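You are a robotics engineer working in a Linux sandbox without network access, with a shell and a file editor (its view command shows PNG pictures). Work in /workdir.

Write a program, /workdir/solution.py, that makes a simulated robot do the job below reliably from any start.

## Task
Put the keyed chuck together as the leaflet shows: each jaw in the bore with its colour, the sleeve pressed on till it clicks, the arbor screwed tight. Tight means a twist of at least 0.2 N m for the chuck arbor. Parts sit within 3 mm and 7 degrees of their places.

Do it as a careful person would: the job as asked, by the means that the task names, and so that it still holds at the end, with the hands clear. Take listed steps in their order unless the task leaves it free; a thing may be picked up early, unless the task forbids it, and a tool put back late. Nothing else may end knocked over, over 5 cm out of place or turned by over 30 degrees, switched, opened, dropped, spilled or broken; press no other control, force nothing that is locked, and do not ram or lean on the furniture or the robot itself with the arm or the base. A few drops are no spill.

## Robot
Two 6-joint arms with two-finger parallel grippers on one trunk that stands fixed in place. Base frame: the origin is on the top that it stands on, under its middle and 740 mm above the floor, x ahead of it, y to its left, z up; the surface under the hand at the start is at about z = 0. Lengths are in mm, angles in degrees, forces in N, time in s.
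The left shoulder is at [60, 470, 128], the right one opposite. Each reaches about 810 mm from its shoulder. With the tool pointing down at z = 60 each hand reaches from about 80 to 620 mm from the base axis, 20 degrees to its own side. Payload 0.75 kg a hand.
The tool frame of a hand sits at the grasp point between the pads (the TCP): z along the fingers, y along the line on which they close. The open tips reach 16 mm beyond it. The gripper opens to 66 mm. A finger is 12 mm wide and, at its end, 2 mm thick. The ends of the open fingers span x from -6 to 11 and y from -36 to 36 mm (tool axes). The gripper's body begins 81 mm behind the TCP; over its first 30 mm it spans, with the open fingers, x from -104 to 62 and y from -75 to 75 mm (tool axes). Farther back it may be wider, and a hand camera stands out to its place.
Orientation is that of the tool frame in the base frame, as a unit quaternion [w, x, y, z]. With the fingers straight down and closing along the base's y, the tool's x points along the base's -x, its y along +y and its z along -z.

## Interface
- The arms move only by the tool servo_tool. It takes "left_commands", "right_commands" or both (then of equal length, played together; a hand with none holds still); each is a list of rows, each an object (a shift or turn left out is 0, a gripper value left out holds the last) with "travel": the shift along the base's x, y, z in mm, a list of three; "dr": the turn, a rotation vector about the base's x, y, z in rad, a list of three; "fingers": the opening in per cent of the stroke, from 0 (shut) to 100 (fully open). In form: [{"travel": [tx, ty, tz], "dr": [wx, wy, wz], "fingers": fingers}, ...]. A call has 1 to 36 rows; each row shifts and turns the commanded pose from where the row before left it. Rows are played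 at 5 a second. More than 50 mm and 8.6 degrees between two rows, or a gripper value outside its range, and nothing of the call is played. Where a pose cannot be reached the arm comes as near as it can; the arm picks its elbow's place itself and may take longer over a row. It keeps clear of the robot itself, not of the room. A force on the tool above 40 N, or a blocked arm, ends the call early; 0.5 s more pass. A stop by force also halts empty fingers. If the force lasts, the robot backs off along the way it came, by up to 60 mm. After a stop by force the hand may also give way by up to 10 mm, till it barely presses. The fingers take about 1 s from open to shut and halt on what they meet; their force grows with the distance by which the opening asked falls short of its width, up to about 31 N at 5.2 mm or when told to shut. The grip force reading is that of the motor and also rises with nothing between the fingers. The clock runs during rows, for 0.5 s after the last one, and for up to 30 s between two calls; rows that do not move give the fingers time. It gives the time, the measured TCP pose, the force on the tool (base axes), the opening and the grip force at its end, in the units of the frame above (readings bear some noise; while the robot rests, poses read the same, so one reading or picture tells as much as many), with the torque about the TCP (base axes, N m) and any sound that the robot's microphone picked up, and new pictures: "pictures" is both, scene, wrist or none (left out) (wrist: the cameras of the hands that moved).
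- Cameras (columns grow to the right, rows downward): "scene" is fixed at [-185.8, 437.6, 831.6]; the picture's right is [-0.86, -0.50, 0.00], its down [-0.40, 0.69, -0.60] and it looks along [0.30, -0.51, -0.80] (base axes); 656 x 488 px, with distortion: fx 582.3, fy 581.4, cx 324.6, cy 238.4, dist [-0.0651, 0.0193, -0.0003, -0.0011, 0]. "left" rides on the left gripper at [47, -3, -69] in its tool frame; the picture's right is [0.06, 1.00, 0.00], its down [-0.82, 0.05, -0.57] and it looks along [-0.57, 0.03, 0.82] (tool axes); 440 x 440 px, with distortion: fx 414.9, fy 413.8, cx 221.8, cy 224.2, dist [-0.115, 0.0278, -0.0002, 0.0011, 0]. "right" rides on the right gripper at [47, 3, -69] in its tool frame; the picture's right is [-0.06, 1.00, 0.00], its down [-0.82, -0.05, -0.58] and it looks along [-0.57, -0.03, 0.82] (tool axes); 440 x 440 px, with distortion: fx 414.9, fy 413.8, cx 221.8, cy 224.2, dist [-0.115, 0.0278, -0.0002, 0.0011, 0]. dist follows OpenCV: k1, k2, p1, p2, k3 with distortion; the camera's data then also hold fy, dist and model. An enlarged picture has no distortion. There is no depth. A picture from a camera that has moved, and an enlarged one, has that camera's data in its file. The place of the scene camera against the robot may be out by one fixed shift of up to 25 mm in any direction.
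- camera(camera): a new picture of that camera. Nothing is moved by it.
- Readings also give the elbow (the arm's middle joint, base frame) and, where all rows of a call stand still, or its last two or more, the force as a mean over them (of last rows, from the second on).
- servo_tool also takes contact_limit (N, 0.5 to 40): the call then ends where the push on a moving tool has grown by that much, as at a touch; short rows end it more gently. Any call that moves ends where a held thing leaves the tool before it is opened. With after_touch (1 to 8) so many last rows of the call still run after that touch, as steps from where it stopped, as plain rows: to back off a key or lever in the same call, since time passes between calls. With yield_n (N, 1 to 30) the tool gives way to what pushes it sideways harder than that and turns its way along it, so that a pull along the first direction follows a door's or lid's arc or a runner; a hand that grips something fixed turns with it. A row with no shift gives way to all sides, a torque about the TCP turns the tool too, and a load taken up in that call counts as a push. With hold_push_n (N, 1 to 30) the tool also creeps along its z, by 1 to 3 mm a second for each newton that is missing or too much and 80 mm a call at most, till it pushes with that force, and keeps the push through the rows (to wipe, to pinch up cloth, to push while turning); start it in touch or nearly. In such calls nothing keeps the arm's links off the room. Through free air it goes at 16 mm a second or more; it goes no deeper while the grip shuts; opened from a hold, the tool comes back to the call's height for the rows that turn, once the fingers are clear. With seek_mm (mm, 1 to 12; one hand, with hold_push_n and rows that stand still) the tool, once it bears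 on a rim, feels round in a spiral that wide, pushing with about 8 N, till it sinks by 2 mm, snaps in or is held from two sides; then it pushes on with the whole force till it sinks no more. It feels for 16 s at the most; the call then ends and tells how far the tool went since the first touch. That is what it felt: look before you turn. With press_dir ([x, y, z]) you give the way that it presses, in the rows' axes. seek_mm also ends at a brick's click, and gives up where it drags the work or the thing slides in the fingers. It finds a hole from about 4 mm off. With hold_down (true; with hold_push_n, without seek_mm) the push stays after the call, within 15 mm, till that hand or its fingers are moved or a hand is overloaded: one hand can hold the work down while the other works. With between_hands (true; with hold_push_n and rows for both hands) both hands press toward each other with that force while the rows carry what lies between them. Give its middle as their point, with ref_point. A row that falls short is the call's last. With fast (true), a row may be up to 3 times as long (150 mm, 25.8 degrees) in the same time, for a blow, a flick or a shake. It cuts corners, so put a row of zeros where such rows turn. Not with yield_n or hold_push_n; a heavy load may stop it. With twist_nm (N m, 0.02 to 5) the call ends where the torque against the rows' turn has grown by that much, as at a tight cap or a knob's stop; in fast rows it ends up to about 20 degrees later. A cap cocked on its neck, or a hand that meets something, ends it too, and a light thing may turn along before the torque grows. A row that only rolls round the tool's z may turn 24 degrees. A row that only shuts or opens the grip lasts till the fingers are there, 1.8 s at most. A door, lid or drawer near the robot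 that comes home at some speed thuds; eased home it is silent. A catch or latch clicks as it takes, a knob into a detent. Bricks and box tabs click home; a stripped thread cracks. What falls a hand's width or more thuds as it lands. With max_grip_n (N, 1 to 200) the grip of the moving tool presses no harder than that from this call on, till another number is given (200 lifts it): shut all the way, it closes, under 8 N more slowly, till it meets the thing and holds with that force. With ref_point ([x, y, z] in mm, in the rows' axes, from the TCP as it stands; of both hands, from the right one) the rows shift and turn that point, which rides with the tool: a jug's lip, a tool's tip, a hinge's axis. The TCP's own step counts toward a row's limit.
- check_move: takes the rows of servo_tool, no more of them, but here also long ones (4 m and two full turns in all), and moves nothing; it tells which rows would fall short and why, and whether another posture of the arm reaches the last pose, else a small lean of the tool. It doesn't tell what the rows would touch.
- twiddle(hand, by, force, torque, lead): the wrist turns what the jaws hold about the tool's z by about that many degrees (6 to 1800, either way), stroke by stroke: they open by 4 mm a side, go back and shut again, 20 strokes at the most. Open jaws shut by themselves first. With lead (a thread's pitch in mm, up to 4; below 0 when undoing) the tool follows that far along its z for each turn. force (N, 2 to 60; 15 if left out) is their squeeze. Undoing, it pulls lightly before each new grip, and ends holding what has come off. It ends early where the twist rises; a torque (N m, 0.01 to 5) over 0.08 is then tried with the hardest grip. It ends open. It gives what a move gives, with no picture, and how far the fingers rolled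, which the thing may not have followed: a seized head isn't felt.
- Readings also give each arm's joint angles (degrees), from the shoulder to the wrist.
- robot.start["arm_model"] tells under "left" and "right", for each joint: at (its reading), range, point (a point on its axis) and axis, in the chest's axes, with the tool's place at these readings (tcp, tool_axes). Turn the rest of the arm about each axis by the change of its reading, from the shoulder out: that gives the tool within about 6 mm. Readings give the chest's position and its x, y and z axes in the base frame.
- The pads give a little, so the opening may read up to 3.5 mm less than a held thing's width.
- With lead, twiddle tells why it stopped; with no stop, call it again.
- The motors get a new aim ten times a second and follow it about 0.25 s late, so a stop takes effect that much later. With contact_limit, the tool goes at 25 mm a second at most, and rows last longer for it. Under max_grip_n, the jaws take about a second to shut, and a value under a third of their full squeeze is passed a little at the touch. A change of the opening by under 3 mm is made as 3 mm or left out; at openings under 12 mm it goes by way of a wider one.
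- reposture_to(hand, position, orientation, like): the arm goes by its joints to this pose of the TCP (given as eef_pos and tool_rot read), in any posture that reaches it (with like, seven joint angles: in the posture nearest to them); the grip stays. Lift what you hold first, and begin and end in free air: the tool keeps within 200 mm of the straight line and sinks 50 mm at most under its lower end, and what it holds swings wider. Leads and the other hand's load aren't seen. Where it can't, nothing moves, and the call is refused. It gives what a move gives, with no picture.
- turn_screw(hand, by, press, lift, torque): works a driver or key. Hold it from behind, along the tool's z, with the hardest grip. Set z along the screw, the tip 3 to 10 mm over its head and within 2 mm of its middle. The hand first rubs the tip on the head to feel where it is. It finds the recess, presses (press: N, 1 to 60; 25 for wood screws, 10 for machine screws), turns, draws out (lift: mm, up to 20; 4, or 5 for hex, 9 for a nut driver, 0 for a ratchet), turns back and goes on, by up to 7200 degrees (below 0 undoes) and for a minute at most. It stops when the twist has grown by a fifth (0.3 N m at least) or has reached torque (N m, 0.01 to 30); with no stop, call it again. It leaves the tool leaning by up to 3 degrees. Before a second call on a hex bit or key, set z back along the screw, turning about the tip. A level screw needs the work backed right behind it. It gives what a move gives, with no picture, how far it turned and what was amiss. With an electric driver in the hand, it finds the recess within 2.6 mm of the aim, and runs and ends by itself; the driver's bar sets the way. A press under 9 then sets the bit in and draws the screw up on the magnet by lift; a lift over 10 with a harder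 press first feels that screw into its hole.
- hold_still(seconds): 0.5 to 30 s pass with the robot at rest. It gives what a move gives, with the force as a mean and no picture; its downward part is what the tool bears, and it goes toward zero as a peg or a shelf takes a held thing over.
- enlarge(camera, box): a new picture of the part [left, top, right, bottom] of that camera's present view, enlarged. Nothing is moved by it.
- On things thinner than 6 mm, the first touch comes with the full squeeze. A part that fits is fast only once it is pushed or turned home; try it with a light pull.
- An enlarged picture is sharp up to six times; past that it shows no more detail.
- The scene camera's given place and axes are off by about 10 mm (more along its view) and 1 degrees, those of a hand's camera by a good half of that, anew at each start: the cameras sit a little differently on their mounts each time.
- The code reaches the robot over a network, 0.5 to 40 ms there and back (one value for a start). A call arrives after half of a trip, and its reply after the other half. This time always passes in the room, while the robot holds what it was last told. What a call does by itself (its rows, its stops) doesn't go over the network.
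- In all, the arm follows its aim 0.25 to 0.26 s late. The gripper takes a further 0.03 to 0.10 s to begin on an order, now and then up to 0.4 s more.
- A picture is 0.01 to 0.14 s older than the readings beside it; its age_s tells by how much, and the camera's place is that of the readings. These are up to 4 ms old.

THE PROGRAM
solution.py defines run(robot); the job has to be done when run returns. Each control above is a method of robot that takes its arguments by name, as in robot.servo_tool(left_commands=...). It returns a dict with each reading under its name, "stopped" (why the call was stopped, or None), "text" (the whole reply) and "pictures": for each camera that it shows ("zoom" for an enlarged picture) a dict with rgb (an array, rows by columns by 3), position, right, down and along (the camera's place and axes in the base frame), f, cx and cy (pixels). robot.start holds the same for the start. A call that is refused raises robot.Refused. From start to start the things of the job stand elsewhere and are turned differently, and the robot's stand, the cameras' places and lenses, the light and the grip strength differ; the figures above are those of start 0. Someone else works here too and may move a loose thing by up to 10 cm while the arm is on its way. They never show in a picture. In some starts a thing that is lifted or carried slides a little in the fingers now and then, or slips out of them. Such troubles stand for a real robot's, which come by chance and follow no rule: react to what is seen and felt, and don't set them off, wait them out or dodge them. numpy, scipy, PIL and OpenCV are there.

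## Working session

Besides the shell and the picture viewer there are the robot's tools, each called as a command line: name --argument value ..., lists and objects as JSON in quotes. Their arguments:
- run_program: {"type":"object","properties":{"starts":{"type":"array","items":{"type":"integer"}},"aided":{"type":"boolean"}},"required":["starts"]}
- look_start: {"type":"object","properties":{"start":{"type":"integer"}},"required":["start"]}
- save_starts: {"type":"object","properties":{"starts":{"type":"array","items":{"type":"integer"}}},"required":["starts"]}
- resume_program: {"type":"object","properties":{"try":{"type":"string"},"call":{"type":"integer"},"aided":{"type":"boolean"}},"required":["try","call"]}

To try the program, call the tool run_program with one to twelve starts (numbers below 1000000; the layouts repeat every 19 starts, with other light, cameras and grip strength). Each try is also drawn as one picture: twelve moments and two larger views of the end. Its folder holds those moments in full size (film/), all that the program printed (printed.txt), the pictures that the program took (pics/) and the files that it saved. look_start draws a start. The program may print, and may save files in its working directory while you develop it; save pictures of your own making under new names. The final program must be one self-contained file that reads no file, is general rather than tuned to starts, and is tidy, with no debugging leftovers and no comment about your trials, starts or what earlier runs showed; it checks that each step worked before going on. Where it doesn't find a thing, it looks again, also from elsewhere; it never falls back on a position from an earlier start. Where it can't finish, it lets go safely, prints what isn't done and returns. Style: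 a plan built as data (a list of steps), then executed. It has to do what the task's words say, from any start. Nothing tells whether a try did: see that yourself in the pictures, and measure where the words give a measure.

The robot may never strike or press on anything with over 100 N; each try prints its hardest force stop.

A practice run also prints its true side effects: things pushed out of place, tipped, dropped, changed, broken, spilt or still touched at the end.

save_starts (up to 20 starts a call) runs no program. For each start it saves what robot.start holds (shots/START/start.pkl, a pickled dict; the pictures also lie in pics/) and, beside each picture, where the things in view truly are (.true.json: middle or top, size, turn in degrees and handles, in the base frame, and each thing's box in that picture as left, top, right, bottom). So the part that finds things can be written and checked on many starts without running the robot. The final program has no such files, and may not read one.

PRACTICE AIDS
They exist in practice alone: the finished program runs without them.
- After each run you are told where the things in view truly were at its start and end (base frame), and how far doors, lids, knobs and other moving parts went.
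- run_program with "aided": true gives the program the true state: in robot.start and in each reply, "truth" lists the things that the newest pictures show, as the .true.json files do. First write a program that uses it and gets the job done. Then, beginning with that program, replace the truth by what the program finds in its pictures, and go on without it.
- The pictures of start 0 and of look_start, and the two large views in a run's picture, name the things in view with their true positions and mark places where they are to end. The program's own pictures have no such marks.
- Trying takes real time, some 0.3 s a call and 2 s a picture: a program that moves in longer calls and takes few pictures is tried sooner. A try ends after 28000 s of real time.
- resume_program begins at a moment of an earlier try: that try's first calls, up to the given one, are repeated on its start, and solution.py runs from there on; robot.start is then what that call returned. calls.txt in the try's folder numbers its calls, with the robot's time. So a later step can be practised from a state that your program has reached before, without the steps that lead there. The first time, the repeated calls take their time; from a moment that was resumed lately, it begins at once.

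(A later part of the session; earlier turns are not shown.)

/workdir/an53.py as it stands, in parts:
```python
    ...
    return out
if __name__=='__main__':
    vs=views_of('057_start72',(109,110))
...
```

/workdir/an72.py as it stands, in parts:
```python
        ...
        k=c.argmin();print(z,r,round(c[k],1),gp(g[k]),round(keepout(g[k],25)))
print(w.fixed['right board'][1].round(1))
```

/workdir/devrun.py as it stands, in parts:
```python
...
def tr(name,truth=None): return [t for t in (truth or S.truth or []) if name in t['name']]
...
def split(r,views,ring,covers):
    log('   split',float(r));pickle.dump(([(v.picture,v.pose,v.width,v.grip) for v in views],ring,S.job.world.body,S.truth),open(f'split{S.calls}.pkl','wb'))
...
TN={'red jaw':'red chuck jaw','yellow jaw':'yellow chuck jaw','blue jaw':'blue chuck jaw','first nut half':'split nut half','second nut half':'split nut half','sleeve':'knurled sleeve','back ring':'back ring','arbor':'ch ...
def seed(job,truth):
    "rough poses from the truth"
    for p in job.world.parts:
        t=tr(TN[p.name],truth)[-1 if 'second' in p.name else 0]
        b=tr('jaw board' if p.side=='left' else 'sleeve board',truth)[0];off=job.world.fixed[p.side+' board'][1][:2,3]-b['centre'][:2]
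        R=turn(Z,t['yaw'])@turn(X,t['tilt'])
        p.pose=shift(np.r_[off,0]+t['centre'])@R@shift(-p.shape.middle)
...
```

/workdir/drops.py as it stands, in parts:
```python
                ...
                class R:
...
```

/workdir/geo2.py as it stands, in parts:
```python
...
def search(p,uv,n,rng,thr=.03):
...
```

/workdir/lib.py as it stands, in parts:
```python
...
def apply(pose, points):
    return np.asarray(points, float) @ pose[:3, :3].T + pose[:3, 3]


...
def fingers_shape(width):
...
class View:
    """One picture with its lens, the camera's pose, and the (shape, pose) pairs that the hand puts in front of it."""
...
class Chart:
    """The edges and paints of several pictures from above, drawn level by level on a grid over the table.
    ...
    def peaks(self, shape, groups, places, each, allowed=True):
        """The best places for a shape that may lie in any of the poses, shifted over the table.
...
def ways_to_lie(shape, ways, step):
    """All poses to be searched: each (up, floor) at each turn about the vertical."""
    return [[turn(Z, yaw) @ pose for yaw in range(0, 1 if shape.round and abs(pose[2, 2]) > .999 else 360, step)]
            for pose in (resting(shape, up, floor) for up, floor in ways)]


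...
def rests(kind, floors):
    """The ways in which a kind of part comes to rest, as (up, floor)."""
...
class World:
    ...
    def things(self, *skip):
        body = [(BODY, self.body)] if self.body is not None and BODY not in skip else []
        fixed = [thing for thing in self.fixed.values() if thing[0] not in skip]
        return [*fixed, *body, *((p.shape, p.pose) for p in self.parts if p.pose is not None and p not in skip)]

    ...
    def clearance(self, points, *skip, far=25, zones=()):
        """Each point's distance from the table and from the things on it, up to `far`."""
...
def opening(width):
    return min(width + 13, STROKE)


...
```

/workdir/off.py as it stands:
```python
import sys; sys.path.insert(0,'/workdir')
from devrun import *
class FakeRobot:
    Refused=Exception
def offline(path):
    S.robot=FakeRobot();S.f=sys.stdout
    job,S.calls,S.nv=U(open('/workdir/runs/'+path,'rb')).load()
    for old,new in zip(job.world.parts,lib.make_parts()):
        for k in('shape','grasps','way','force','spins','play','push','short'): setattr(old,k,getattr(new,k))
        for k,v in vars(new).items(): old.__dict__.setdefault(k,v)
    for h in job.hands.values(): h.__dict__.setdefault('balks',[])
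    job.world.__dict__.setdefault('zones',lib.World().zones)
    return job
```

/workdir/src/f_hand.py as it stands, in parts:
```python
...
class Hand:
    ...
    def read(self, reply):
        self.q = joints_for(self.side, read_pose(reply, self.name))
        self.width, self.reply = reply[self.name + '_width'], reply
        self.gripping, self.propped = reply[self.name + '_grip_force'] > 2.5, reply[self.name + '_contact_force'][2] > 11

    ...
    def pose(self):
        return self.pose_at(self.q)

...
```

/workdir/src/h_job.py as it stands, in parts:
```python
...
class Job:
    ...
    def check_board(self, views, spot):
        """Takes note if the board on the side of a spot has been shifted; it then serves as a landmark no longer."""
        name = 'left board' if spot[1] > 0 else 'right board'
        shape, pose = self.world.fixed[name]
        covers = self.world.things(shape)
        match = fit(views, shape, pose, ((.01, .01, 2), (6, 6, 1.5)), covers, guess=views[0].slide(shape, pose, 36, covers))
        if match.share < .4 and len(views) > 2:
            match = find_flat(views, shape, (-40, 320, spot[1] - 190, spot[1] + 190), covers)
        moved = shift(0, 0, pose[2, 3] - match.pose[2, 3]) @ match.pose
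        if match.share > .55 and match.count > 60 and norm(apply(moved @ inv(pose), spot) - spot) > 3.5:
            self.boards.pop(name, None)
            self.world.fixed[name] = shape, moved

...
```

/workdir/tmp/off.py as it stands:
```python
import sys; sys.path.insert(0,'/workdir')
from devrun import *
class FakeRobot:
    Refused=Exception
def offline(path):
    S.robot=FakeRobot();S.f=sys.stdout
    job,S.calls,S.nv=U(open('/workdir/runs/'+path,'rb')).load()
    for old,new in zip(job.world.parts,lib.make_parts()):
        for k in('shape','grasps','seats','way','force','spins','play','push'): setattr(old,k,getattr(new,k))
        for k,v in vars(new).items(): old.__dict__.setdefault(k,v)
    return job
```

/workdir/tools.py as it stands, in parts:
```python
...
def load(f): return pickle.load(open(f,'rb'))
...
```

View /workdir/tmp/a.png

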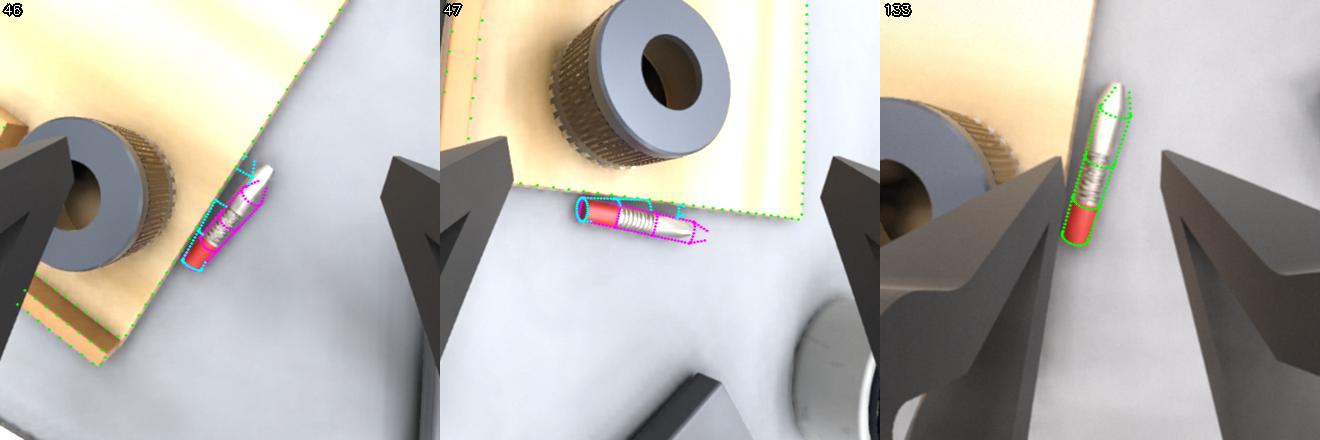

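```bash
cd /workdir && cat src/c_vision.py
```

```text
# ---------------------------------------------------------------- pictures


def sample(image, uv):
    uv = np.asarray(uv, np.float32)
    flat = uv.reshape(-1, uv.shape[-2], 2)
    out = cv2.remap(image, flat[..., 0], flat[..., 1], cv2.INTER_LINEAR, borderMode=cv2.BORDER_REPLICATE)
    return out.reshape(uv.shape[:-1] + image.shape[2:])


def ramp(value, low, high):
    return np.clip((value - low) / (high - low), 0, 1)


def facing(tone, blur):
    """For eight directions, how clearly an edge lies across it within about `blur` pixels."""
    tone = cv2.GaussianBlur(tone, (0, 0), max(.5, blur / 4))
    gx, gy = (cv2.Sobel(tone, -1, *order) / 8 for order in ((1, 0), (0, 1)))
    xx, xy, yy = (gx * gx).sum(2), (gx * gy).sum(2), (gy * gy).sum(2)
    slopes = [np.sqrt(np.abs(xx * c * c + 2 * xy * c * s + yy * s * s))
              for c, s in np.float32([(np.cos(a), np.sin(a)) for a in np.arange(8) * np.pi / 8])]
    disc, maps = cv2.getStructuringElement(cv2.MORPH_ELLIPSE, (2 * int(blur / 2) + 1,) * 2), []
    for k, across in enumerate(slopes):
        clear = np.clip((across - 1.5 * slopes[k - 4] - .004) / (across + .02), 0, 1)
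        maps.append(cv2.GaussianBlur(cv2.dilate(clear, disc), (0, 0), max(.4, blur / 3)))
    return np.array(maps) - .7 * np.mean(maps, 0)


def direction_bins(normal):
    return np.int32(np.round(np.arctan2(normal[..., 1], normal[..., 0]) / (np.pi / 8))) % 8


class View:
    """One picture with its lens, the camera's pose, and the (shape, pose) pairs that the hand puts in front of it."""

    def __init__(self, picture, pose):
        self.rgb, self.pose, self.covers = np.asarray(picture['rgb']), pose, []
        self.size = np.array(self.rgb.shape[1::-1])
        self.focal = np.array([picture['f'], picture.get('fy', picture['f'])])
        self.centre = np.array([picture['cx'], picture['cy']])
        self.dist = np.array(picture.get('dist', [0] * 5), float)
        self.tone = cv2.GaussianBlur(np.log(self.rgb.astype(np.float32) + 25), (0, 0), .7)

    def paints(self):
        """For each paint, how much each pixel looks like it (up to 1; below 0 for a wrong colour)."""
        red, green, blue = self.tone.transpose(2, 0, 1)
        warm, gold = red - green, green - blue
        plain = (np.abs(warm) < .12) & (np.abs(gold + .03) < .14) & (self.rgb.max(2) < 245) & (green > 4.5)
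        warm, gold = (chroma - np.float32(np.median(np.r_[chroma[plain], np.zeros(2000)])) for chroma in (warm, gold))
        hues = {'red': ramp(warm - np.abs(gold), .1, .28), 'yellow': ramp(gold - 1.2 * np.abs(warm - .05), .28, .48),
                'blue': ramp(-warm - gold, .2, .36) * ramp(blue, 4.4, 4.7)}
        return {**{name: 2 * hue - sum(hues.values()) for name, hue in hues.items()},
                'grey': ramp(np.abs(warm + gold - .05), .38, .24), 'dark': ramp(green, 4.9, 4.5)}

    def facing(self):
        return facing(self.tone, 3)

    def finger_edges(self):
        fingers, grip = self.covers[0]
        return self.project(apply(grip, fingers.curves[:, :3]))

    def project(self, points):
        points = (points - self.pose[:3, 3]) @ self.pose[:3, :3]
        x = np.clip(points[..., :2] / np.maximum(points[..., 2:], 1), -1.5, 1.5)
        k1, k2, p1, p2, _ = self.dist
        a, b = x[..., :1], x[..., 1:]
        r2 = a * a + b * b
        x = x * (1 + k1 * r2 + k2 * r2 ** 2) + np.concatenate(
            [2 * p1 * a * b + p2 * (r2 + 2 * a * a), p1 * (r2 + 2 * b * b) + 2 * p2 * a * b], -1)
        return x * self.focal + self.centre

    def ray(self, uv):
        x = cv2.undistortPoints(np.reshape((uv - self.centre) / self.focal, (1, 1, 2)), np.eye(3), self.dist)
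        return self.pose[:3, :3] @ unit(np.r_[x.ravel(), 1])

    def at_height(self, uv, z):
        way = self.ray(uv)
        return self.pose[:3, 3] + way * (z - self.pose[2, 3]) / min(way[2], -.05)

    def blobs(self, paint, least, most):
        count, _, stats, centres = cv2.connectedComponentsWithStats(np.uint8(self.paints[paint] > .5))
        return [centres[k] for k in range(1, count) if least <= stats[k, cv2.CC_STAT_AREA] <= most]

    def holds(self, uv, margin=3):
        return ((uv > margin) & (uv < self.size - 1 - margin)).all(-1)

    def shows(self, points, covers):
        seen = self.holds(self.project(points)) & (points[:, 2] > -3)
        for shape, pose in [*covers, *self.covers]:
            back = inv(pose)
            seen[seen] = ~shape.hides(apply(back, points[seen]), apply(back, self.pose[:3, 3]))
        return seen

    def outline(self, shape, pose, covers=()):
        """The shape's edges that this picture should show; covers are (shape, pose) pairs that may hide it."""
        edges = shape.edges(apply(inv(pose), self.pose[:3, 3]))
        return edges[self.shows(apply(pose, edges[:, :3]), [(shape, pose), *covers])]

    def normals(self, edges, pose):
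        edges = placed(pose, edges)
        uv = self.project(edges[:, :3])
        along = unit(self.project(edges[:, :3] + .01 * edges[:, 3:]) - uv)
        return uv, np.c_[-along[:, 1], along[:, 0]]

    def nearest_edges(self, uv, normal, reach):
        """Offset along each normal to the likeliest edge within reach pixels, and that edge's contrast."""
        steps = np.arange(-reach - 1, reach + 1.01, .5)
        grid = uv[:, None] + normal[:, None] * steps[:, None]
        along = np.c_[normal[:, 1], -normal[:, 0]][:, None]
        tone = sum(sample(self.tone, grid + k * along) for k in (-2, -1, 0, 1, 2)) / 5
        slope = norm(tone[:, 2:] - tone[:, :-2], axis=2)
        a, b, c, steps = slope[:, :-2], slope[:, 1:-1], slope[:, 2:], steps[2:-2]
        merit = np.sqrt(np.minimum(b, .4)) * (b >= a) * (b >= c) * np.exp(-1.5 * (steps / reach) ** 2)
        best = np.arange(len(uv)), merit.argmax(1)
        fine = .25 * (a[best] - c[best]) / np.minimum(a[best] - 2 * b[best] + c[best], -1e-6)
        return steps[best[1]] + np.clip(fine, -.5, .5), b[best] * (merit[best] > 0)

    def pull(self, edges, pose, reach):
        """Normal equations for the step (in the shape's frame) that lays its edges on the picture's."""
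        if len(edges) < 4:
            return np.zeros((6, 6)), np.zeros(6)
        uv, normal = self.normals(edges, pose)
        offset, contrast = self.nearest_edges(uv, normal, reach)
        points = apply(pose, edges[:, :3])
        slope = np.stack([((self.project(points + .01 * axis) - uv) * normal).sum(1) / .01 for axis in pose[:3, :3].T], 1)
        jacobian = np.c_[np.cross(edges[:, :3], slope), slope]
        weight = ramp(contrast, .02, .06) / (1 + (3 * offset / reach) ** 2) / reach ** 2
        return jacobian.T * weight @ jacobian, jacobian.T * weight @ offset

    def slide(self, shape, pose, pixels, covers=(), scales=(1,)):
        """The pose, shifted across and along the view, whose edges fit best."""
        edges, eye = self.outline(shape, pose, covers), self.pose[:3, 3]
        maps = np.pad(self.facing, ((0, 0), (pixels,) * 2, (pixels,) * 2))
        sight, best = apply(pose, shape.middle) - eye, (0, pose)
        for scale in scales:
            trial = shift(sight * (scale - 1)) @ pose
            uv, normal = self.normals(edges, trial)
            inside = self.holds(uv, 0)
            score = np.zeros((2 * pixels + 1,) * 2, np.float32)
            for (u, v), k in zip(np.int32(uv[inside] + .5), direction_bins(normal[inside])):
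                score += maps[k, v:v + 2 * pixels + 1, u:u + 2 * pixels + 1]
            if score.max() > best[0]:
                move = np.array(np.unravel_index(score.argmax(), score.shape))[::-1] - pixels
                way, level = self.ray(self.project(eye + sight) + move), self.pose[:3, 2]
                best = score.max(), shift((way * (sight @ level) / (way @ level) - sight) * scale) @ trial
        return best[1]

    def agreement(self, edges, pose):
        """For each edge, how well the picture shows it just there and in that direction (0 to 1)."""
        if not len(edges):
            return np.zeros(0)
        uv, normal = self.normals(edges, pose)
        offset, contrast = self.nearest_edges(uv, normal, 3)
        there, along = uv + normal * offset[:, None], np.c_[normal[:, 1], -normal[:, 0]]
        across, lengthwise = (norm(sample(self.tone, there + way) - sample(self.tone, there - way), axis=1) for way in (normal, along))
        return ramp(contrast, .02, .05) * np.exp(-(offset / 1.4) ** 2) * ramp(lengthwise / (across + 1e-6), 1, .4)

    def painted(self, shape, pose, covers=()):
        """For each visible point of the skin, how well it has its paint."""
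        marks = [np.zeros(0)]
        for paint, points in shape.skin.items():
            points = apply(pose, points)
            points = points[self.shows(points, [(shape, pose), *covers])]
            if len(points):
                marks.append(sample(self.paints[paint], self.project(points)))
        return np.concatenate(marks)


Match = collections.namedtuple('Match', 'pose share paint count information')


def stiffness(shape, pose, spread, axes=np.eye(3)):
    """The weight matrix of a doubt (degrees, mm; one or three of each, along the axes) about a shape's middle."""
    carry = np.kron(np.eye(2), axes.T @ pose[:3, :3]) @ np.block([[np.eye(3), np.zeros((3, 3))], [np.cross(shape.middle, np.eye(3)), np.eye(3)]])
    return carry.T / np.r_[np.radians(spread[0]) * np.ones(3), spread[1] * np.ones(3)] ** 2 @ carry


def fit(views, shape, pose, spread, covers=(), reaches=(8, 5, 3, 2), axes=np.eye(3), slop=(.15, .5), guess=None):
    """Lays a shape's edges on those of the pictures, each of which may be off by the slop.

    The Match tells the share of the visible edges and of the paint that the pictures bear out.
    """
    prior, tie, believed = stiffness(shape, pose, spread, axes), stiffness(shape, pose, slop), pose
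    pose, own = pose if guess is None else guess, np.zeros((len(views), 6))
    for i, reach in enumerate(reaches):
        if i % 2 == 0:
            outlines = [view.outline(shape, pose, covers) for view in views]
        for _ in range(3):
            terms = [view.pull(edges, pose @ motion(step), reach) for view, edges, step in zip(views, outlines, own)]
            terms = [(h, g + h @ step, inv(h + tie)) for (h, g), step in zip(terms, own)]
            common = np.linalg.solve(prior + sum(tie @ soft @ h for h, _, soft in terms),
                                     sum(tie @ soft @ g for _, g, soft in terms) - prior @ step_of(inv(believed) @ pose))
            pose, own = pose @ motion(common), [soft @ (g - h @ common) for h, g, soft in terms]
    marks = np.concatenate([view.agreement(edges, pose @ motion(step)) for view, edges, step in zip(views, outlines, own)])
    paint = np.concatenate([view.painted(shape, pose @ motion(step), covers) for view, step in zip(views, own)])
    return Match(pose, marks.sum() / (len(marks) + 4), (paint.sum() + .5) / (len(paint) + 1), len(marks), sum(h for h, _, _ in terms))


class Chart:
    """The edges and paints of several pictures from above, drawn level by level on a grid over the table.

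    The edges of `known` things are left out.
    """
    BORDER, LEVEL = 60, 3

    def __init__(self, views, box, cell, known=()):
        self.views, self.cell, self.levels = views, cell, {}
        self.grid = np.stack(np.meshgrid(np.arange(box[0], box[1], cell), np.arange(box[2], box[3], cell)), -1)
        self.clear, self.kept = [], np.ones(self.grid.shape[:2], np.float32)
        for view in views:
            pixels = lattice(*[np.arange(2, view.size[0], 8)] * 2)[:, ::-1]
            far = view.pose[:3, 3] + 150 * unit(np.c_[(pixels - view.centre) / view.focal, np.ones(len(pixels))]) @ view.pose[:3, :3].T
            hidden = np.zeros(len(far), bool)
            for shape, pose in view.covers:
                hidden |= shape.hides(apply(inv(pose), far), apply(inv(pose), view.pose[:3, 3]))
            hidden = cv2.dilate(np.float32(hidden).reshape(int(np.sqrt(len(far))), -1), np.ones((3, 3)))
            clear = cv2.resize(1 - hidden, tuple(view.size))
            for shape, pose in known:
                points = apply(pose, shape.curves[:, :3])
                for top, foot in zip(*(np.int32(view.project(points - drop * Z)) for drop in (0, 9))):
                    cv2.line(clear, tuple(top), tuple(foot), 0, 8)
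            self.clear.append(clear)

    def level(self, index):
        if index not in self.levels:
            points = np.dstack([self.grid, np.full(self.grid.shape[:2], index * self.LEVEL)])
            total, count = 0, 0
            for view, clear in zip(self.views, self.clear):
                uv = view.project(points)
                seen = sample(clear, uv) * view.holds(uv)
                maps = [*facing(sample(view.tone, uv), 2), *(sample(paint, uv) for paint in view.paints.values())]
                total, count = total + np.array(maps) * seen, count + seen
            self.levels[index] = np.pad(np.float32(total / (count + .25)) * self.kept, ((0, 0), (self.BORDER,) * 2, (self.BORDER,) * 2))
        return self.levels[index]

    def forget(self, points):
        """Blanks the chart around some points."""
        for u, v in np.int32((points[:, :2] - self.grid[0, 0]) / self.cell):
            cv2.circle(self.kept, (int(u), int(v)), int(6 / self.cell), 0, -1)
        for level in self.levels.values():
            level *= np.pad(self.kept, self.BORDER)

    def score(self, shape, pose):
        """How well the shape fits at each cell, with its middle there and its turn and height as in the pose."""
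        pose = shift(*-apply(pose, shape.middle)[:2], 0) @ pose
        eye, (rows, columns) = apply(inv(pose), 350 * Z), self.grid.shape[:2]
        edges = np.vstack([shape.edges(eye), shape.grain])
        edges = placed(pose, edges[~shape.hides(edges[:, :3], eye)])
        edges = edges[np.abs(edges[:, 5]) < .85]
        edges = edges[::1 + len(edges) // 110]
        bins = direction_bins(np.c_[-edges[:, 4], edges[:, 3]])
        weights = (np.abs(wrap(bins[:, None] - bins, 8)) < 1.5).sum(1) ** -.7
        layers = [(edges[:, :3], bins, weights / weights.sum() * len(edges) / (len(edges) + 15))]
        for paint, points in shape.skin.items():
            points = apply(pose, points[~shape.hides(points, eye)])
            weight = (.15 if paint in ('grey', 'dark') else .5) / (len(points) + 1)
            layers.append((points, itertools.repeat(8 + list(self.views[0].paints).index(paint)), itertools.repeat(weight)))
        score = np.zeros((rows, columns), np.float32)
        for points, channels, weights in layers:
            for (u, v, k), channel, weight in zip(np.int32(np.round(points / (self.cell, self.cell, self.LEVEL))), channels, weights):
                score += float(weight) * self.level(k)[channel, self.BORDER + v:, self.BORDER + u:][:rows, :columns]
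        return score

    def peaks(self, shape, groups, places, each, allowed=True):
        """The best places for a shape that may lie in any of the poses, shifted over the table.

        For each place, it lists one pose from each of the groups that fit best there.
        """
        scores = [np.array([self.score(shape, pose) * allowed for pose in poses], np.float16) for poses in groups]
        best, found = np.max([score.max(0) for score in scores], 0), []
        while len(found) < places and best.max() > 0:
            distance, guesses = norm(self.grid - self.grid.reshape(-1, 2)[best.argmax()], axis=2), []
            for poses, score in zip(groups, scores):
                near = score[:, distance < 14]
                k, cell = np.unravel_index(near.argmax(), near.shape)
                guesses.append((near.max(), shift(*self.grid[distance < 14][cell] - apply(poses[k], shape.middle)[:2], 0) @ poses[k]))
            found.append([pose for _, pose in sorted(guesses, key=lambda guess: -guess[0])[:each]])
            best[distance < 24] = 0
        return found
```

```bash
cd /workdir && awk '/DROP blue/{f=1} /STEP first nut/{f=0} f' runs/069_start125/out.txt | grep -v "fit examine\|locate\|fetch\|install\|CHECKP\|check_board\|recover\|see_body\|fit inspect\|STEP" | cut -c1-190 | head -40; echo; awk '/DROP second/{f=1} f' runs/069_start125/out.txt | grep "found\|MOVE\|TROUBLE\|fit pick\|DROP\|scan" | cut -c1-190 | tail -32
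```

```text
[261 610s] DROP blue jaw 11 [210.3, -63.2, 137.7]
[261 610s] TROUBLE the left arm was stopped: injected drop
[263 612s] scan left    cpu201
[281 635s]    found JAW 0.28 [287. 153.  15.] t85; 0.22 [134. 146.  11.] t88; 0.20 [202. -48.   9.] t56;
[281 635s]    found JAW 0.31 [288. 154.   4.] t90; 0.30 [193. 149.  13.] t93; 0.27 [299.  40.   7.] t91;
[281 635s] scan right    cpu223
[306 687s]    found JAW 0.50 [ 290. -125.    7.] t92; 0.24 [ 268. -159.    8.] t99; 0.23 [ 295. -156.    2.] t91;
[306 687s]    found JAW 0.50 [ 290. -125.    7.] t92; 0.29 [ 118. -239.   26.] t87; 0.27 [ 130. -319.   10.] t89;
[310 716s]    found JAW 0.45 [ 290. -126.    7.] t101;
[310 716s]    found JAW 0.49 [ 291. -127.    8.] t105;
[310 716s]    MOVE 24.0 right [ 293.2 -117.7   27.8] lean18@-155 y128 w 10 rest [ 260.  -253.     4.3] t90@-90 x90 from [ 303.9 -104.2   18.1] t105@-120 x-120
[310 716s] pick right blue jaw   cpu285
[313 750s]    fit pick JAW v[109] sh0.53 p0.98 n100 d[-1.2  0.  -1. ] r[ 0.3 -0.1 -0.2]
[314 752s]    settle [-0.5 -0.6 -0.6] -> [-0.5 -0.6 -0.6] 0.2deg in 0
[316 755s]    settle [ 1.9  1.8 -0.3] -> [ 0.2  0.2 -0.9] 0.6deg in 1
[317 757s]    squeezed 0.00 24.30 [ 292.  -117.7   27.8] lean19@-154 y128 q [ 63.  15. 113. -21.  37.  36.]
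[319 760s] TROUBLE the fingers did not close properly on the blue jaw
[326 772s]    found JAW 0.46 [ 291. -127.    9.] t106;
[326 772s]    found JAW 0.45 [ 292. -126.    9.] t85;
[326 772s]    MOVE 23.9 right [ 293.2 -117.9   28.2] lean19@-154 y-53 w 10 rest [ 260.  -253.     4.3] t90@-90 x90 from [ 304.1 -104.3   18.7] t106@-121 x-120
[326 772s] pick right blue jaw   cpu326
[329 810s]    fit pick JAW v[112] sh0.43 p0.97 n132 d[-1.   0.9 -0.3] r[-0.1  0.3 -0.8]
[330 812s]    settle [-1.1  0.5 -0.3] -> [-1.1  0.5 -0.3] 0.5deg in 0
[332 815s]    settle [-0.3 -0.9 -0.6] -> [-0.2 -0.6 -0.5] 0.2deg in 1
[333 816s]    squeezed 0.00 25.80 [ 292.3 -116.3   28.4] lean18@-154 y-54 q [  63.   14.  114.  -20.   36. -143.]
[335 820s] TROUBLE the fingers did not close properly on the blue jaw
[342 830s]    found JAW 0.44 [ 290. -126.    9.] t105;
[342 830s]    found JAW 0.44 [ 293. -128.   10.] t104; 0.23 [ 284. -125.   16.] t119;
[342 830s]    MOVE 24.2 right [ 298.7 -121.    27.7] lean14@-131 y139 w 10 rest [ 260.  -253.     4.3] t90@-90 x90 from [ 309.8 -108.    17.6] t104@-131 x-132
[342 830s] pick right blue jaw   cpu364
[345 867s]    fit pick JAW v[115] sh0.35 p0.96 n76 d[-2.   0.9 -0.4] r[ 0.1 -0.2  0.2]
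[345 867s] TROUBLE the blue jaw is no longer where it was
[352 878s]    found JAW 0.34 [ 293. -127.   11.] t105;
[352 878s]    found JAW 0.54 [ 291. -125.    7.] t99; 0.22 [ 295. -134.   11.] t66;
[352 878s]    MOVE 24.3 right [ 288.1 -129.4   21.6] lean9@-120 y-11 w 10 rest [ 260.  -253.     4.3] t90@-90 x90 from [ 304.2 -102.    12.3] t99@-120 x-121
[352 878s] pick right blue jaw   cpu401
[355 915s]    fit pick JAW v[118] sh0.40 p0.97 n128 d[-0.2 -0.2  0.3] r[ 0.1  0.1 -0.8]
[356 917s]    settle [-0.3 -0.4  0.1] -> [-0.3 -0.4  0.1] 0.1deg in 0
[357 919s]    settle [-0.5 -0.4 -0.3] -> [-0.5 -0.4 -0.3] 0.2deg in 0
[358 920s]    squeezed 8.00 33.10 [ 288.1 -129.2   22.2] lean9@-121 y-12 q [ 56.  16. 112.  -1.  42. 155.]

[683 1642s]    found HALF 0.49 [  34. -142.   27.] t172; 0.31 [  60. -136.   15.] t169; 0.24 [217. 171.  25.] t86;
[688 1679s]    found HALF 0.20 [  51. -138.   25.] t172;
[688 1679s]    found HALF 0.37 [  30. -158.   20.] t36; 0.25 [  40. -140.   11.] t175;
[688 1679s]    MOVE 13.7 right [  37.9 -167.9   37. ] lean41@-1 y67 w 3.80 rest [] from [  39.8 -152.6   12.4] t34@111 x-144
[688 1679s]    MOVE 13.7 right [  37.9 -167.9   37. ] lean41@-1 y67 w 3.80 rest [] from [  39.8 -152.6   12.4] t34@111 x-144
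[691 1689s]    fit pick HALF v[235] sh0.37 p0.17 n5 d[ 0.4 -0.2  0. ] r[ 0.2  0.1 -0.3]
[691 1689s] TROUBLE the second nut half is no longer where it was
[698 1698s]    found HALF 0.40 [  30. -160.   18.] t22;
[698 1698s]    found HALF 0.25 [  37. -167.   13.] t5; 0.23 [  41. -141.   14.] t4;
[698 1698s] scan right    cpu709
[722 1731s]    found HALF 0.19 [ 219. -154.    4.] t7; 0.16 [ 164. -314.    5.] t2; 0.16 [182. -88.   7.] t13;
[722 1731s]    found HALF 0.24 [  64. -142.   14.] t3; 0.23 [  59. -169.   14.] t9; 0.21 [  68. -154.   13.] t176;
[722 1731s] scan left    cpu738
[741 1783s]    found HALF 0.23 [216. 165.  14.] t95; 0.15 [176. 176.  18.] t11; 0.14 [234. -16.   6.] t159;
[741 1783s]    found HALF 0.48 [  34. -142.   27.] t172; 0.30 [  61. -137.   15.] t7; 0.28 [217. 169.  24.] t95;
[746 1820s]    found HALF 0.47 [  35. -138.   28.] t170;
[746 1820s]    found HALF 0.29 [  56. -144.   17.] t12; 0.19 [  55. -137.    6.] t18;
[746 1820s]    MOVE 40.4 right [  44.1 -153.1   35.9] lean53@-52 y-149 w 49 rest [ 260.  -275.    24.5] t90@-90 x-90 from [  41.  -148.7   33.1] t171@-149 x121
[746 1820s]    MOVE 40.4 right [  44.1 -153.1   35.9] lean53@-52 y-149 w 49 rest [ 260.  -275.    24.5] t90@-90 x-90 from [  41.  -148.7   33.1] t171@-149 x121
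[750 1851s]    fit pick HALF v[261] sh0.37 p0.50 n11 d[-0.1 -0.3 -0.4] r[ 0.2 -0.2  0. ]
[750 1851s] TROUBLE the second nut half is no longer where it was
[756 1864s]    found HALF 0.46 [  37. -135.   28.] t166;
[756 1864s]    found HALF 0.31 [  31. -158.   24.] t37; 0.26 [  41. -140.   14.] t176;
[756 1864s]    MOVE 13.3 right [  57.2 -130.5   33.3] lean39@-26 y-116 w 3.80 rest [] from [  41.8 -147.2   32.2] t169@-171 x95
[756 1864s]    MOVE 13.3 right [  57.2 -130.5   33.3] lean39@-26 y-116 w 3.80 rest [] from [  41.8 -147.2   32.2] t169@-171 x95
[759 1903s]    fit pick HALF v[264] sh0.09 p0.50 n8 d[ 0.1  0.1 -0.2] r[ 0. -0. -0.]
[759 1903s] TROUBLE the second nut half is no longer where it was
[766 1916s]    found HALF 0.19 [  41. -121.   27.] t166;
[766 1916s]    found HALF 0.44 [  36. -145.   15.] t1; 0.24 [  54. -141.   16.] t2;
[766 1916s]    MOVE 14.0 right [  52.3 -155.2   26.5] lean41@1 y-81 w 3.80 rest [] from [  40.4 -132.9   10.1] t0@-14 x-126
[766 1916s]    MOVE 14.0 right [  52.3 -155.2   26.5] lean41@1 y-81 w 3.80 rest [] from [  40.4 -132.9   10.1] t0@-14 x-126
[768 1928s] TROUBLE the right arm was stopped: stopped in row 25 (right hand): the force on the tool passed its limit at 43 N (the readings are from after the stop); the commanded pose is no
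```

```bash
cd /workdir && awk '/DROP second/{f=1} /STEP closing/{f=0} f' runs/069_start123/out.txt | grep "MOVE\|TROUBLE\|DROP\|squeezed\|NEWHOLD" | cut -c1-190 | head -40; grep -B12 "no free way" runs/069_start124/out.txt | cut -c1-190
```

```text
[308 680s] DROP second nut half 12 [190.8, 1.6, 126.7]
[308 680s] TROUBLE the left arm was stopped: injected drop
[332 721s]    MOVE 7.6 left [270.4  41.8  16.3] lean7@63 y-117 w 3.80 rest [] from [279.9  60.6   9.9] t180@-79 x-117
[332 721s]    MOVE 7.6 left [270.4  41.8  16.3] lean7@63 y-117 w 3.80 rest [] from [279.9  60.6   9.9] t180@-79 x-117
[339 767s]    squeezed 5.00 11.30 [269.8  41.6  17.1] lean7@69 y-117 q [  62.   29.   91.    6.   55. -147.]
[341 768s] TROUBLE the second nut half cannot be laid down as it is held
[342 772s] TROUBLE the second nut half cannot be laid down as it is held
[343 773s] TROUBLE the second nut half cannot be laid down as it is held
[344 775s] TROUBLE the second nut half cannot be laid down as it is held
[372 828s]    MOVE 7.2 right [268.9  41.8  16.4] lean7@64 y-116 w 3.80 rest [] from [278.2  60.8  10. ] t180@-60 x-116
[372 828s]    MOVE 7.2 right [268.9  41.8  16.4] lean7@64 y-116 w 3.80 rest [] from [278.2  60.8  10. ] t180@-60 x-116
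[385 885s]    squeezed 5.00 11.10 [268.   42.1  17.8] lean6@61 y-116 q [ 67.  54.  44.   2.  88. -86.]
[401 920s]    MOVE 8.4 right [ 164.  -329.6   17.2] lean7@3 y93 w 49 rest [] from [ 159.3 -329.9    9.9] t180@-2 x3
[401 920s]    MOVE 8.4 right [ 164.  -329.6   17.2] lean7@3 y93 w 49 rest [] from [ 159.3 -329.9    9.9] t180@-2 x3
[409 961s]    squeezed 47.50 10.80 [ 164.7 -330.    16.4] lean8@3 y93 q [ 46. -13. 150.   8.  48.  39.]
[423 985s]    MOVE 7.3 right [ 148.1 -342.2   16.4] lean7@76 y76 w 3.80 rest [] from [ 153.1 -321.7   10. ] t180@159 x-29
[423 985s]    MOVE 7.3 right [ 148.1 -342.2   16.4] lean7@76 y76 w 3.80 rest [] from [ 153.1 -321.7   10. ] t180@159 x-29
[434 1030s]    squeezed 4.30 11.20 [ 148.3 -340.4   16.7] lean7@73 y77 q [ 57. -16. 153.  -1.  50.  73.]
[449 1055s]    MOVE 8.4 right [ 156.3 -329.8   17.3] lean7@-7 y83 w 49 rest [] from [ 151.6 -329.2    9.9] t180@-94 x-7
[449 1055s]    MOVE 8.4 right [ 156.3 -329.8   17.3] lean7@-7 y83 w 49 rest [] from [ 151.6 -329.2    9.9] t180@-94 x-7
[450 1055s]    MOVE 9.6 right [ 158.1 -330.    16.9] lean15@-7 y83 w 49 rest [] from [ 151.6 -329.2    9.9] t180@-94 x-7
[450 1055s]    MOVE 9.6 right [ 158.1 -330.    16.9] lean15@-7 y83 w 49 rest [] from [ 151.6 -329.2    9.9] t180@-94 x-7
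[458 1128s]    squeezed 47.50 10.40 [ 158.1 -331.3   16.9] lean15@-7 y82 q [ 40. -11. 149.  15.  52.  39.]
[472 1161s]    MOVE 48.1 right [ 191.6 -328.6   15.9] lean37@3 y93 w 49 rest [ 174.3 -332.5   24.5] t90@150 x150 from [ 188.  -328.8    9.9] t180@-3 x-177
[472 1161s]    MOVE 48.1 right [ 191.6 -328.6   15.9] lean37@3 y93 w 49 rest [ 174.3 -332.5   24.5] t90@150 x150 from [ 188.  -328.8    9.9] t180@-3 x-177
[481 1204s]    squeezed 47.50 10.50 [ 190.6 -329.9   16.2] lean38@3 y93 q [ 29.  10. 132.  18.  72.  17.]
[491 1225s] TROUBLE the second nut half does not come to lie so that it can be fitted
[498 1241s]    MOVE 29.9 right [ 161.4 -342.5   35.1] lean12@57 y149 w 10 rest [ 165.  -330.    24.5] t90@0 x0 from [ 176.  -327.8   24.5] t90@149 x-123
[506 1270s]    squeezed 9.40 11.20 [ 161.5 -342.2   35.5] lean12@58 y149 q [ 52. -14. 146.   0.  59.  -6.]
[510 1280s]    NEWHOLD 2.96 3.34
[522 1302s]    MOVE 19.3 right [ 181.5 -350.8   31.1] lean41@-12 y82 w 3.80 rest [ 176.3 -340.8    0. ] t0@-177 x120 from [ 165.1 -326.2   24.4] t90@-0 x-90
[531 1333s]    squeezed 2.90 11.70 [ 181.5 -350.6   30.4] lean41@-10 y83 q [ 20.   5. 138.  22.  73.  14.]
[545 1364s]    MOVE 14.0 right [ 217.9 -372.4   19.5] lean0@165 y62 w 49 rest [ 170.  -342.5    0. ] t0@153 x90 from [ 222.3 -374.7   -0. ] t0@165 x152
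[555 1398s]    squeezed 47.50 10.60 [ 218.4 -373.2   17.7] lean1@24 y62 q [ 30. -15. 151.   1.  44.  59.]
[569 1427s]    MOVE 3.7 right [ 170.7 -336.2   19.1] lean15@90 y-180 w 49 rest None from [ 170.7 -342.7    0. ] t0@117 x90
[576 1443s]    squeezed 47.50 9.70 [ 170.8 -335.5   18.4] lean15@90 y180 q [ 59.  -8. 146.  -8.  55. -24.]
[369 894s]    fit examine HALF v[118, 119] sh0.63 p0.52 n304 d[0.  0.2 0.3] r[ 0.9 -0.1 -0. ]
[369 894s]    fit examine HALF v[118, 119] sh0.82 p0.51 n308 d[-0.  -0.1  0. ] r[ 0.1 -0.  -0.1]
[369 894s]    fit examine HALF v[118, 119] sh0.75 p0.52 n307 d[ 0.1 -1.4  0.8] r[-5.4  0.2 -0.2]
[369 894s]    fit examine HALF v[118, 119] sh0.55 p0.49 n298 d[ 0.  -0.8 -0.2] r[-4.7 -0.4 -0.2]
[369 894s]    MOVE 20.1 left [211.9 318.3  31.5] lean40@11 y97 w 3.80 rest [200.  312.5   0. ] t0@-27 x-90 from [195.3 293.9  24.5] t90@0 x89
[369 894s] pick left first nut half   cpu422
[372 924s]    fit pick HALF v[120] sh0.82 p0.50 n158 d[ 0.3  0.1 -0.5] r[ 0.1 -0.  -0. ]
[373 926s]    settle [ 0.4 -0.6  1.3] -> [ 0.4 -0.6  1.3] 0.2deg in 0
[374 928s]    settle [ 0.5  0.1 -0.1] -> [ 0.5  0.1 -0.1] 0.2deg in 0
[375 930s]    squeezed 3.30 13.70 [212.1 318.   31.2] lean40@11 y97 q [ 26.  11. 129.  18.  75.  15.]
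[377 932s]    fit fit_hold HALF v[121] sh0.83 p0.46 n131 d[ 1.3  0.4 -0.2] r[-0.7  3.4  3. ]
[377 932s] set_down left  cpu428
[377 932s] TROUBLE no free way for the left arm
[377 932s] recover  cpu440
[378 946s] draw_back left cpu440
[378 946s] set_down left cpu440
[378 946s] TROUBLE no free way for the left arm
[378 946s] recover  cpu452
[379 958s] draw_back left cpu452
[379 958s] set_down left cpu452
[379 958s] TROUBLE no free way for the left arm
[379 958s] recover  cpu463
[380 969s] draw_back left cpu463
[380 969s] set_down left cpu463
[380 969s] TROUBLE no free way for the left arm
```

```bash
cd /workdir
cat > bench0.py <<'EOF'
"collect examine cases"
import re,glob,pickle
C=[]
for d in sorted(glob.glob('runs/06[35789]_*')):
    ck=None;name=None;drop=set();L=open(d+'/out.txt').read().split('\n')
    for i,l in enumerate(L):
        if m:=re.search(r'CHECKPOINT (\d+)',l): ck=m[1]
        if m:=re.search(r'\] locate (.*) cpu',l): name=m[1]
        if 'DROP' in l or 'left the tool' in l or 'slipped out' in l: drop.add(name)
        if (m:=re.search(r'fit check_board \w+ v\[(\d+), (\d+)\]',l)) and 'found' in L[i+1]:
            C.append(dict(run=d[5:],ck=ck,name=name,v=(int(m[1]),int(m[2])),drop=name in drop))
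pickle.dump(C,open('tmp/cases.pkl','wb'));print(len(C),sum(c['drop'] for c in C))
import collections;print(collections.Counter((c['name'].split()[-1],c['drop']) for c in C))
EOF
python bench0.py; python - <<'EOF'
import pickle
d=pickle.load(open('/workdir/runs/069_start122/v046.pkl','rb'));print(d['truth'][:3])
EOF
sed -n 1,244p src/b_shapes.py | grep -n "def jaw_shape" -A22
```

```text
521 150
Counter({('half', False): 134, ('jaw', False): 115, ('jaw', True): 68, ('half', True): 57, ('arbor', False): 52, ('ring', False): 36, ('sleeve', False): 34, ('arbor', True): 10, ('ring', True): 9, ('sleeve', True): 6})
[{'name': 'chuck body on its stand', 'centre': [147.0, 43.0, 50.0], 'size': [110.0, 100.0, 100.0], 'yaw': -147.0, 'tilt': 0, 'foot_top_z': [0.0, 101.0]}, {'name': 'red chuck jaw', 'centre': [162.0, -100.0, 5.0], 'size': [9.0, 9.0, 54.0], 'yaw': 81.0, 'tilt': 90, 'foot_top_z': [-1.0, 11.0]}, {'name': 'yellow chuck jaw', 'centre': [209.0, 239.0, 36.0], 'size': [9.0, 9.0, 54.0], 'yaw': -92.0, 'tilt': 0, 'foot_top_z': [9.0, 63.0]}]
157:def jaw_shape(colour):
158-    curves = [circle(4.62, 54, pitch=.9), circle(4.62, 39, pitch=1.1), circle(4.7, 23.8, pitch=1.4), circle(4.6, 8, pitch=1.4)]
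159-    walls = [(4.62, 38.7, 4.62, 54), (4.55, 9, 4.55, 38.7), (1.8, 1, 4.5, 8)]
160-    solid = Lathe([(0, 0), (1.5, 0), (4.5, 8), (4.5, 54), (0, 54)])
161-    skin = {colour: rings((2, 54), (4.5, 51), (4.5, 47), (4.5, 42)), 'grey': rings((4.5, 34), (4.5, 28))}
162-    return Shape(curves, walls, [solid], (0, 0, 27), 28, skin)
163-
164-
165-NUT_PROFILE, NUT_SPAN = [(19.4, 0), (24.5, 0), (24.5, 8.3), (23.6, 10), (21.9, 10)], 176.8
166-
167-
168-def half_shape():
169-    curves = [circle(r, z, span=NUT_SPAN, pitch=pitch) for (r, z), pitch in zip(NUT_PROFILE, (1.8, 1.8, 2.5, 3.5, 1.8))]
170-    curves += [placed(turn(Z, side * NUT_SPAN / 2), polygon([(r, 0, z) for r, z in NUT_PROFILE], 1)) for side in (1, -1)]
171-    skin = {'yellow': rings((22.7, 10), (22, 0), (24.5, 4), (20.6, 4.8), span=170, pitch=4)}
172-    return Shape(curves, [(24.5, 0, 24.5, 8.3)], [Lathe(NUT_PROFILE, .6)], (12.5, 0, 5), 28, skin)
173-
174-
175-def sleeve_shape():
176-    curves = [circle(27.2, 37.9, pitch=3), circle(26.25, 39, pitch=3), circle(12.4, 39, pitch=1.5), circle(27.2, 0, pitch=6),
177-              circle(24.9, 0, pitch=6)]
178-    solid = Lathe([(24.9, 0), (27.3, 0), (27.3, 37.9), (26.25, 39), (12.4, 39), (12.4, 36), (24.9, 36)])
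179-    skin = {'grey': rings((16, 39), (23, 39), pitch=8), 'dark': rings((27.3, 12), (27.3, 26), pitch=10)}
```

```bash
cd /workdir && cat > bench.py <<'EOF'
import os;os.environ['OMP_NUM_THREADS']='1';os.environ['OPENBLAS_NUM_THREADS']='1'
from off import *
import functools,cv2;cv2.setNumThreads(1)
C=pickle.load(open('tmp/cases.pkl','rb'))
def case(c):
    job=offline(f"{c['run']}/ck_{c['ck']}.pkl");w=job.world;part=w.part(c['name']);part.pose=None;part.on_body=None
    D=[load(f"runs/{c['run']}/v{n:03d}.pkl") for n in c['v']];views=[]
    for d in D:
        v=View(d['pic'],d['pose']);v.covers=[(fingers_shape(d['width']),d['grip'])];views.append(v)
    middle=np.mean([v.pose[:3,3]+165*v.pose[:3,2] for v in views],0)
    T=(D[0]['truth'] or [])+(D[1]['truth'] or [])
    refs=[]
    for nme,key in(('jaw board','left board'),('sleeve board','right board'),('chuck body',None)):
        for t in tr(nme,T+[dict(name='')])[:1]:
            p=w.fixed[key][1] if key else w.body
            o=p[:2,3]-t['centre'][:2]
            if norm(o)<25: refs.append((norm(p[:2,3]-middle[:2]),o))
    off=min(refs,key=lambda r:r[0])[1] if refs else np.zeros(2)
    ts=[t for t in T if TN[c['name']] in t['name']]
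    t=min(ts,key=lambda t:norm(np.array(t['centre'][:2])+off-middle[:2]),default=None)
    if t is not None:
        t=dict(t,at=np.array(t['centre'])+np.r_[off,0])
        if norm(t['at'][:2]-middle[:2])>32: t=None
    return w,part,views,middle,t
def chosen(): return [c for i,c in enumerate(C) if c['drop'] or c['name'].split()[-1]=='arbor' or (c['name'].endswith('half') and i%2) or i%8==0]
def cands(c):
    w,part,views,middle,t=case(c)
    covers,merit=w.things(part),functools.partial(w.merit,part)
    chart=Chart(views,(middle[0]-55,middle[0]+55,middle[1]-55,middle[1]+55),1)
    near,floors=norm(chart.grid-middle[:2],axis=2)<22,FLOORS[:2+(norm((middle-w.body[:3,3])[:2])<90)]
    out=[]
    for guesses in chart.peaks(part.shape,ways_to_lie(part.shape,rests(part.kind,floors),12),2,10,near):
        for k,g in enumerate(guesses):
            m=fit(views,part.shape,g,(12,5),covers,(5,3));m=fit(views,part.shape,m.pose,(12,5),covers,(4,3,2,2));out.append(('free',k,m))
            m=fit(views,part.shape,g,((1,1,12),(5,5,1)),covers,(5,4,3,2,2));out.append(('tied',k,m))
    return t,[(a,k,m.pose,m.share,m.paint,m.count,w.clearance(apply(m.pose,part.shape.points),part)) for a,k,m in out]
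if __name__=='__main__':
    k=int(sys.argv[1]);R=[]
    for c in chosen()[k::2]:
        try: R.append((c,*cands(c)))
        except Exception as e: print(c,repr(e))
    pickle.dump(R,open(f'tmp/cands{k}.pkl','wb'))
EOF
(time python bench.py 0) > tmp/b0.txt 2>&1 & (time python bench.py 1) > tmp/b1.txt 2>&1; wait; tail -5 tmp/b0.txt tmp/b1.txt
```

```text
Still running in the background as job /tmp/bash_jobs.1000/526d672a3e57 (pid 2808).
```

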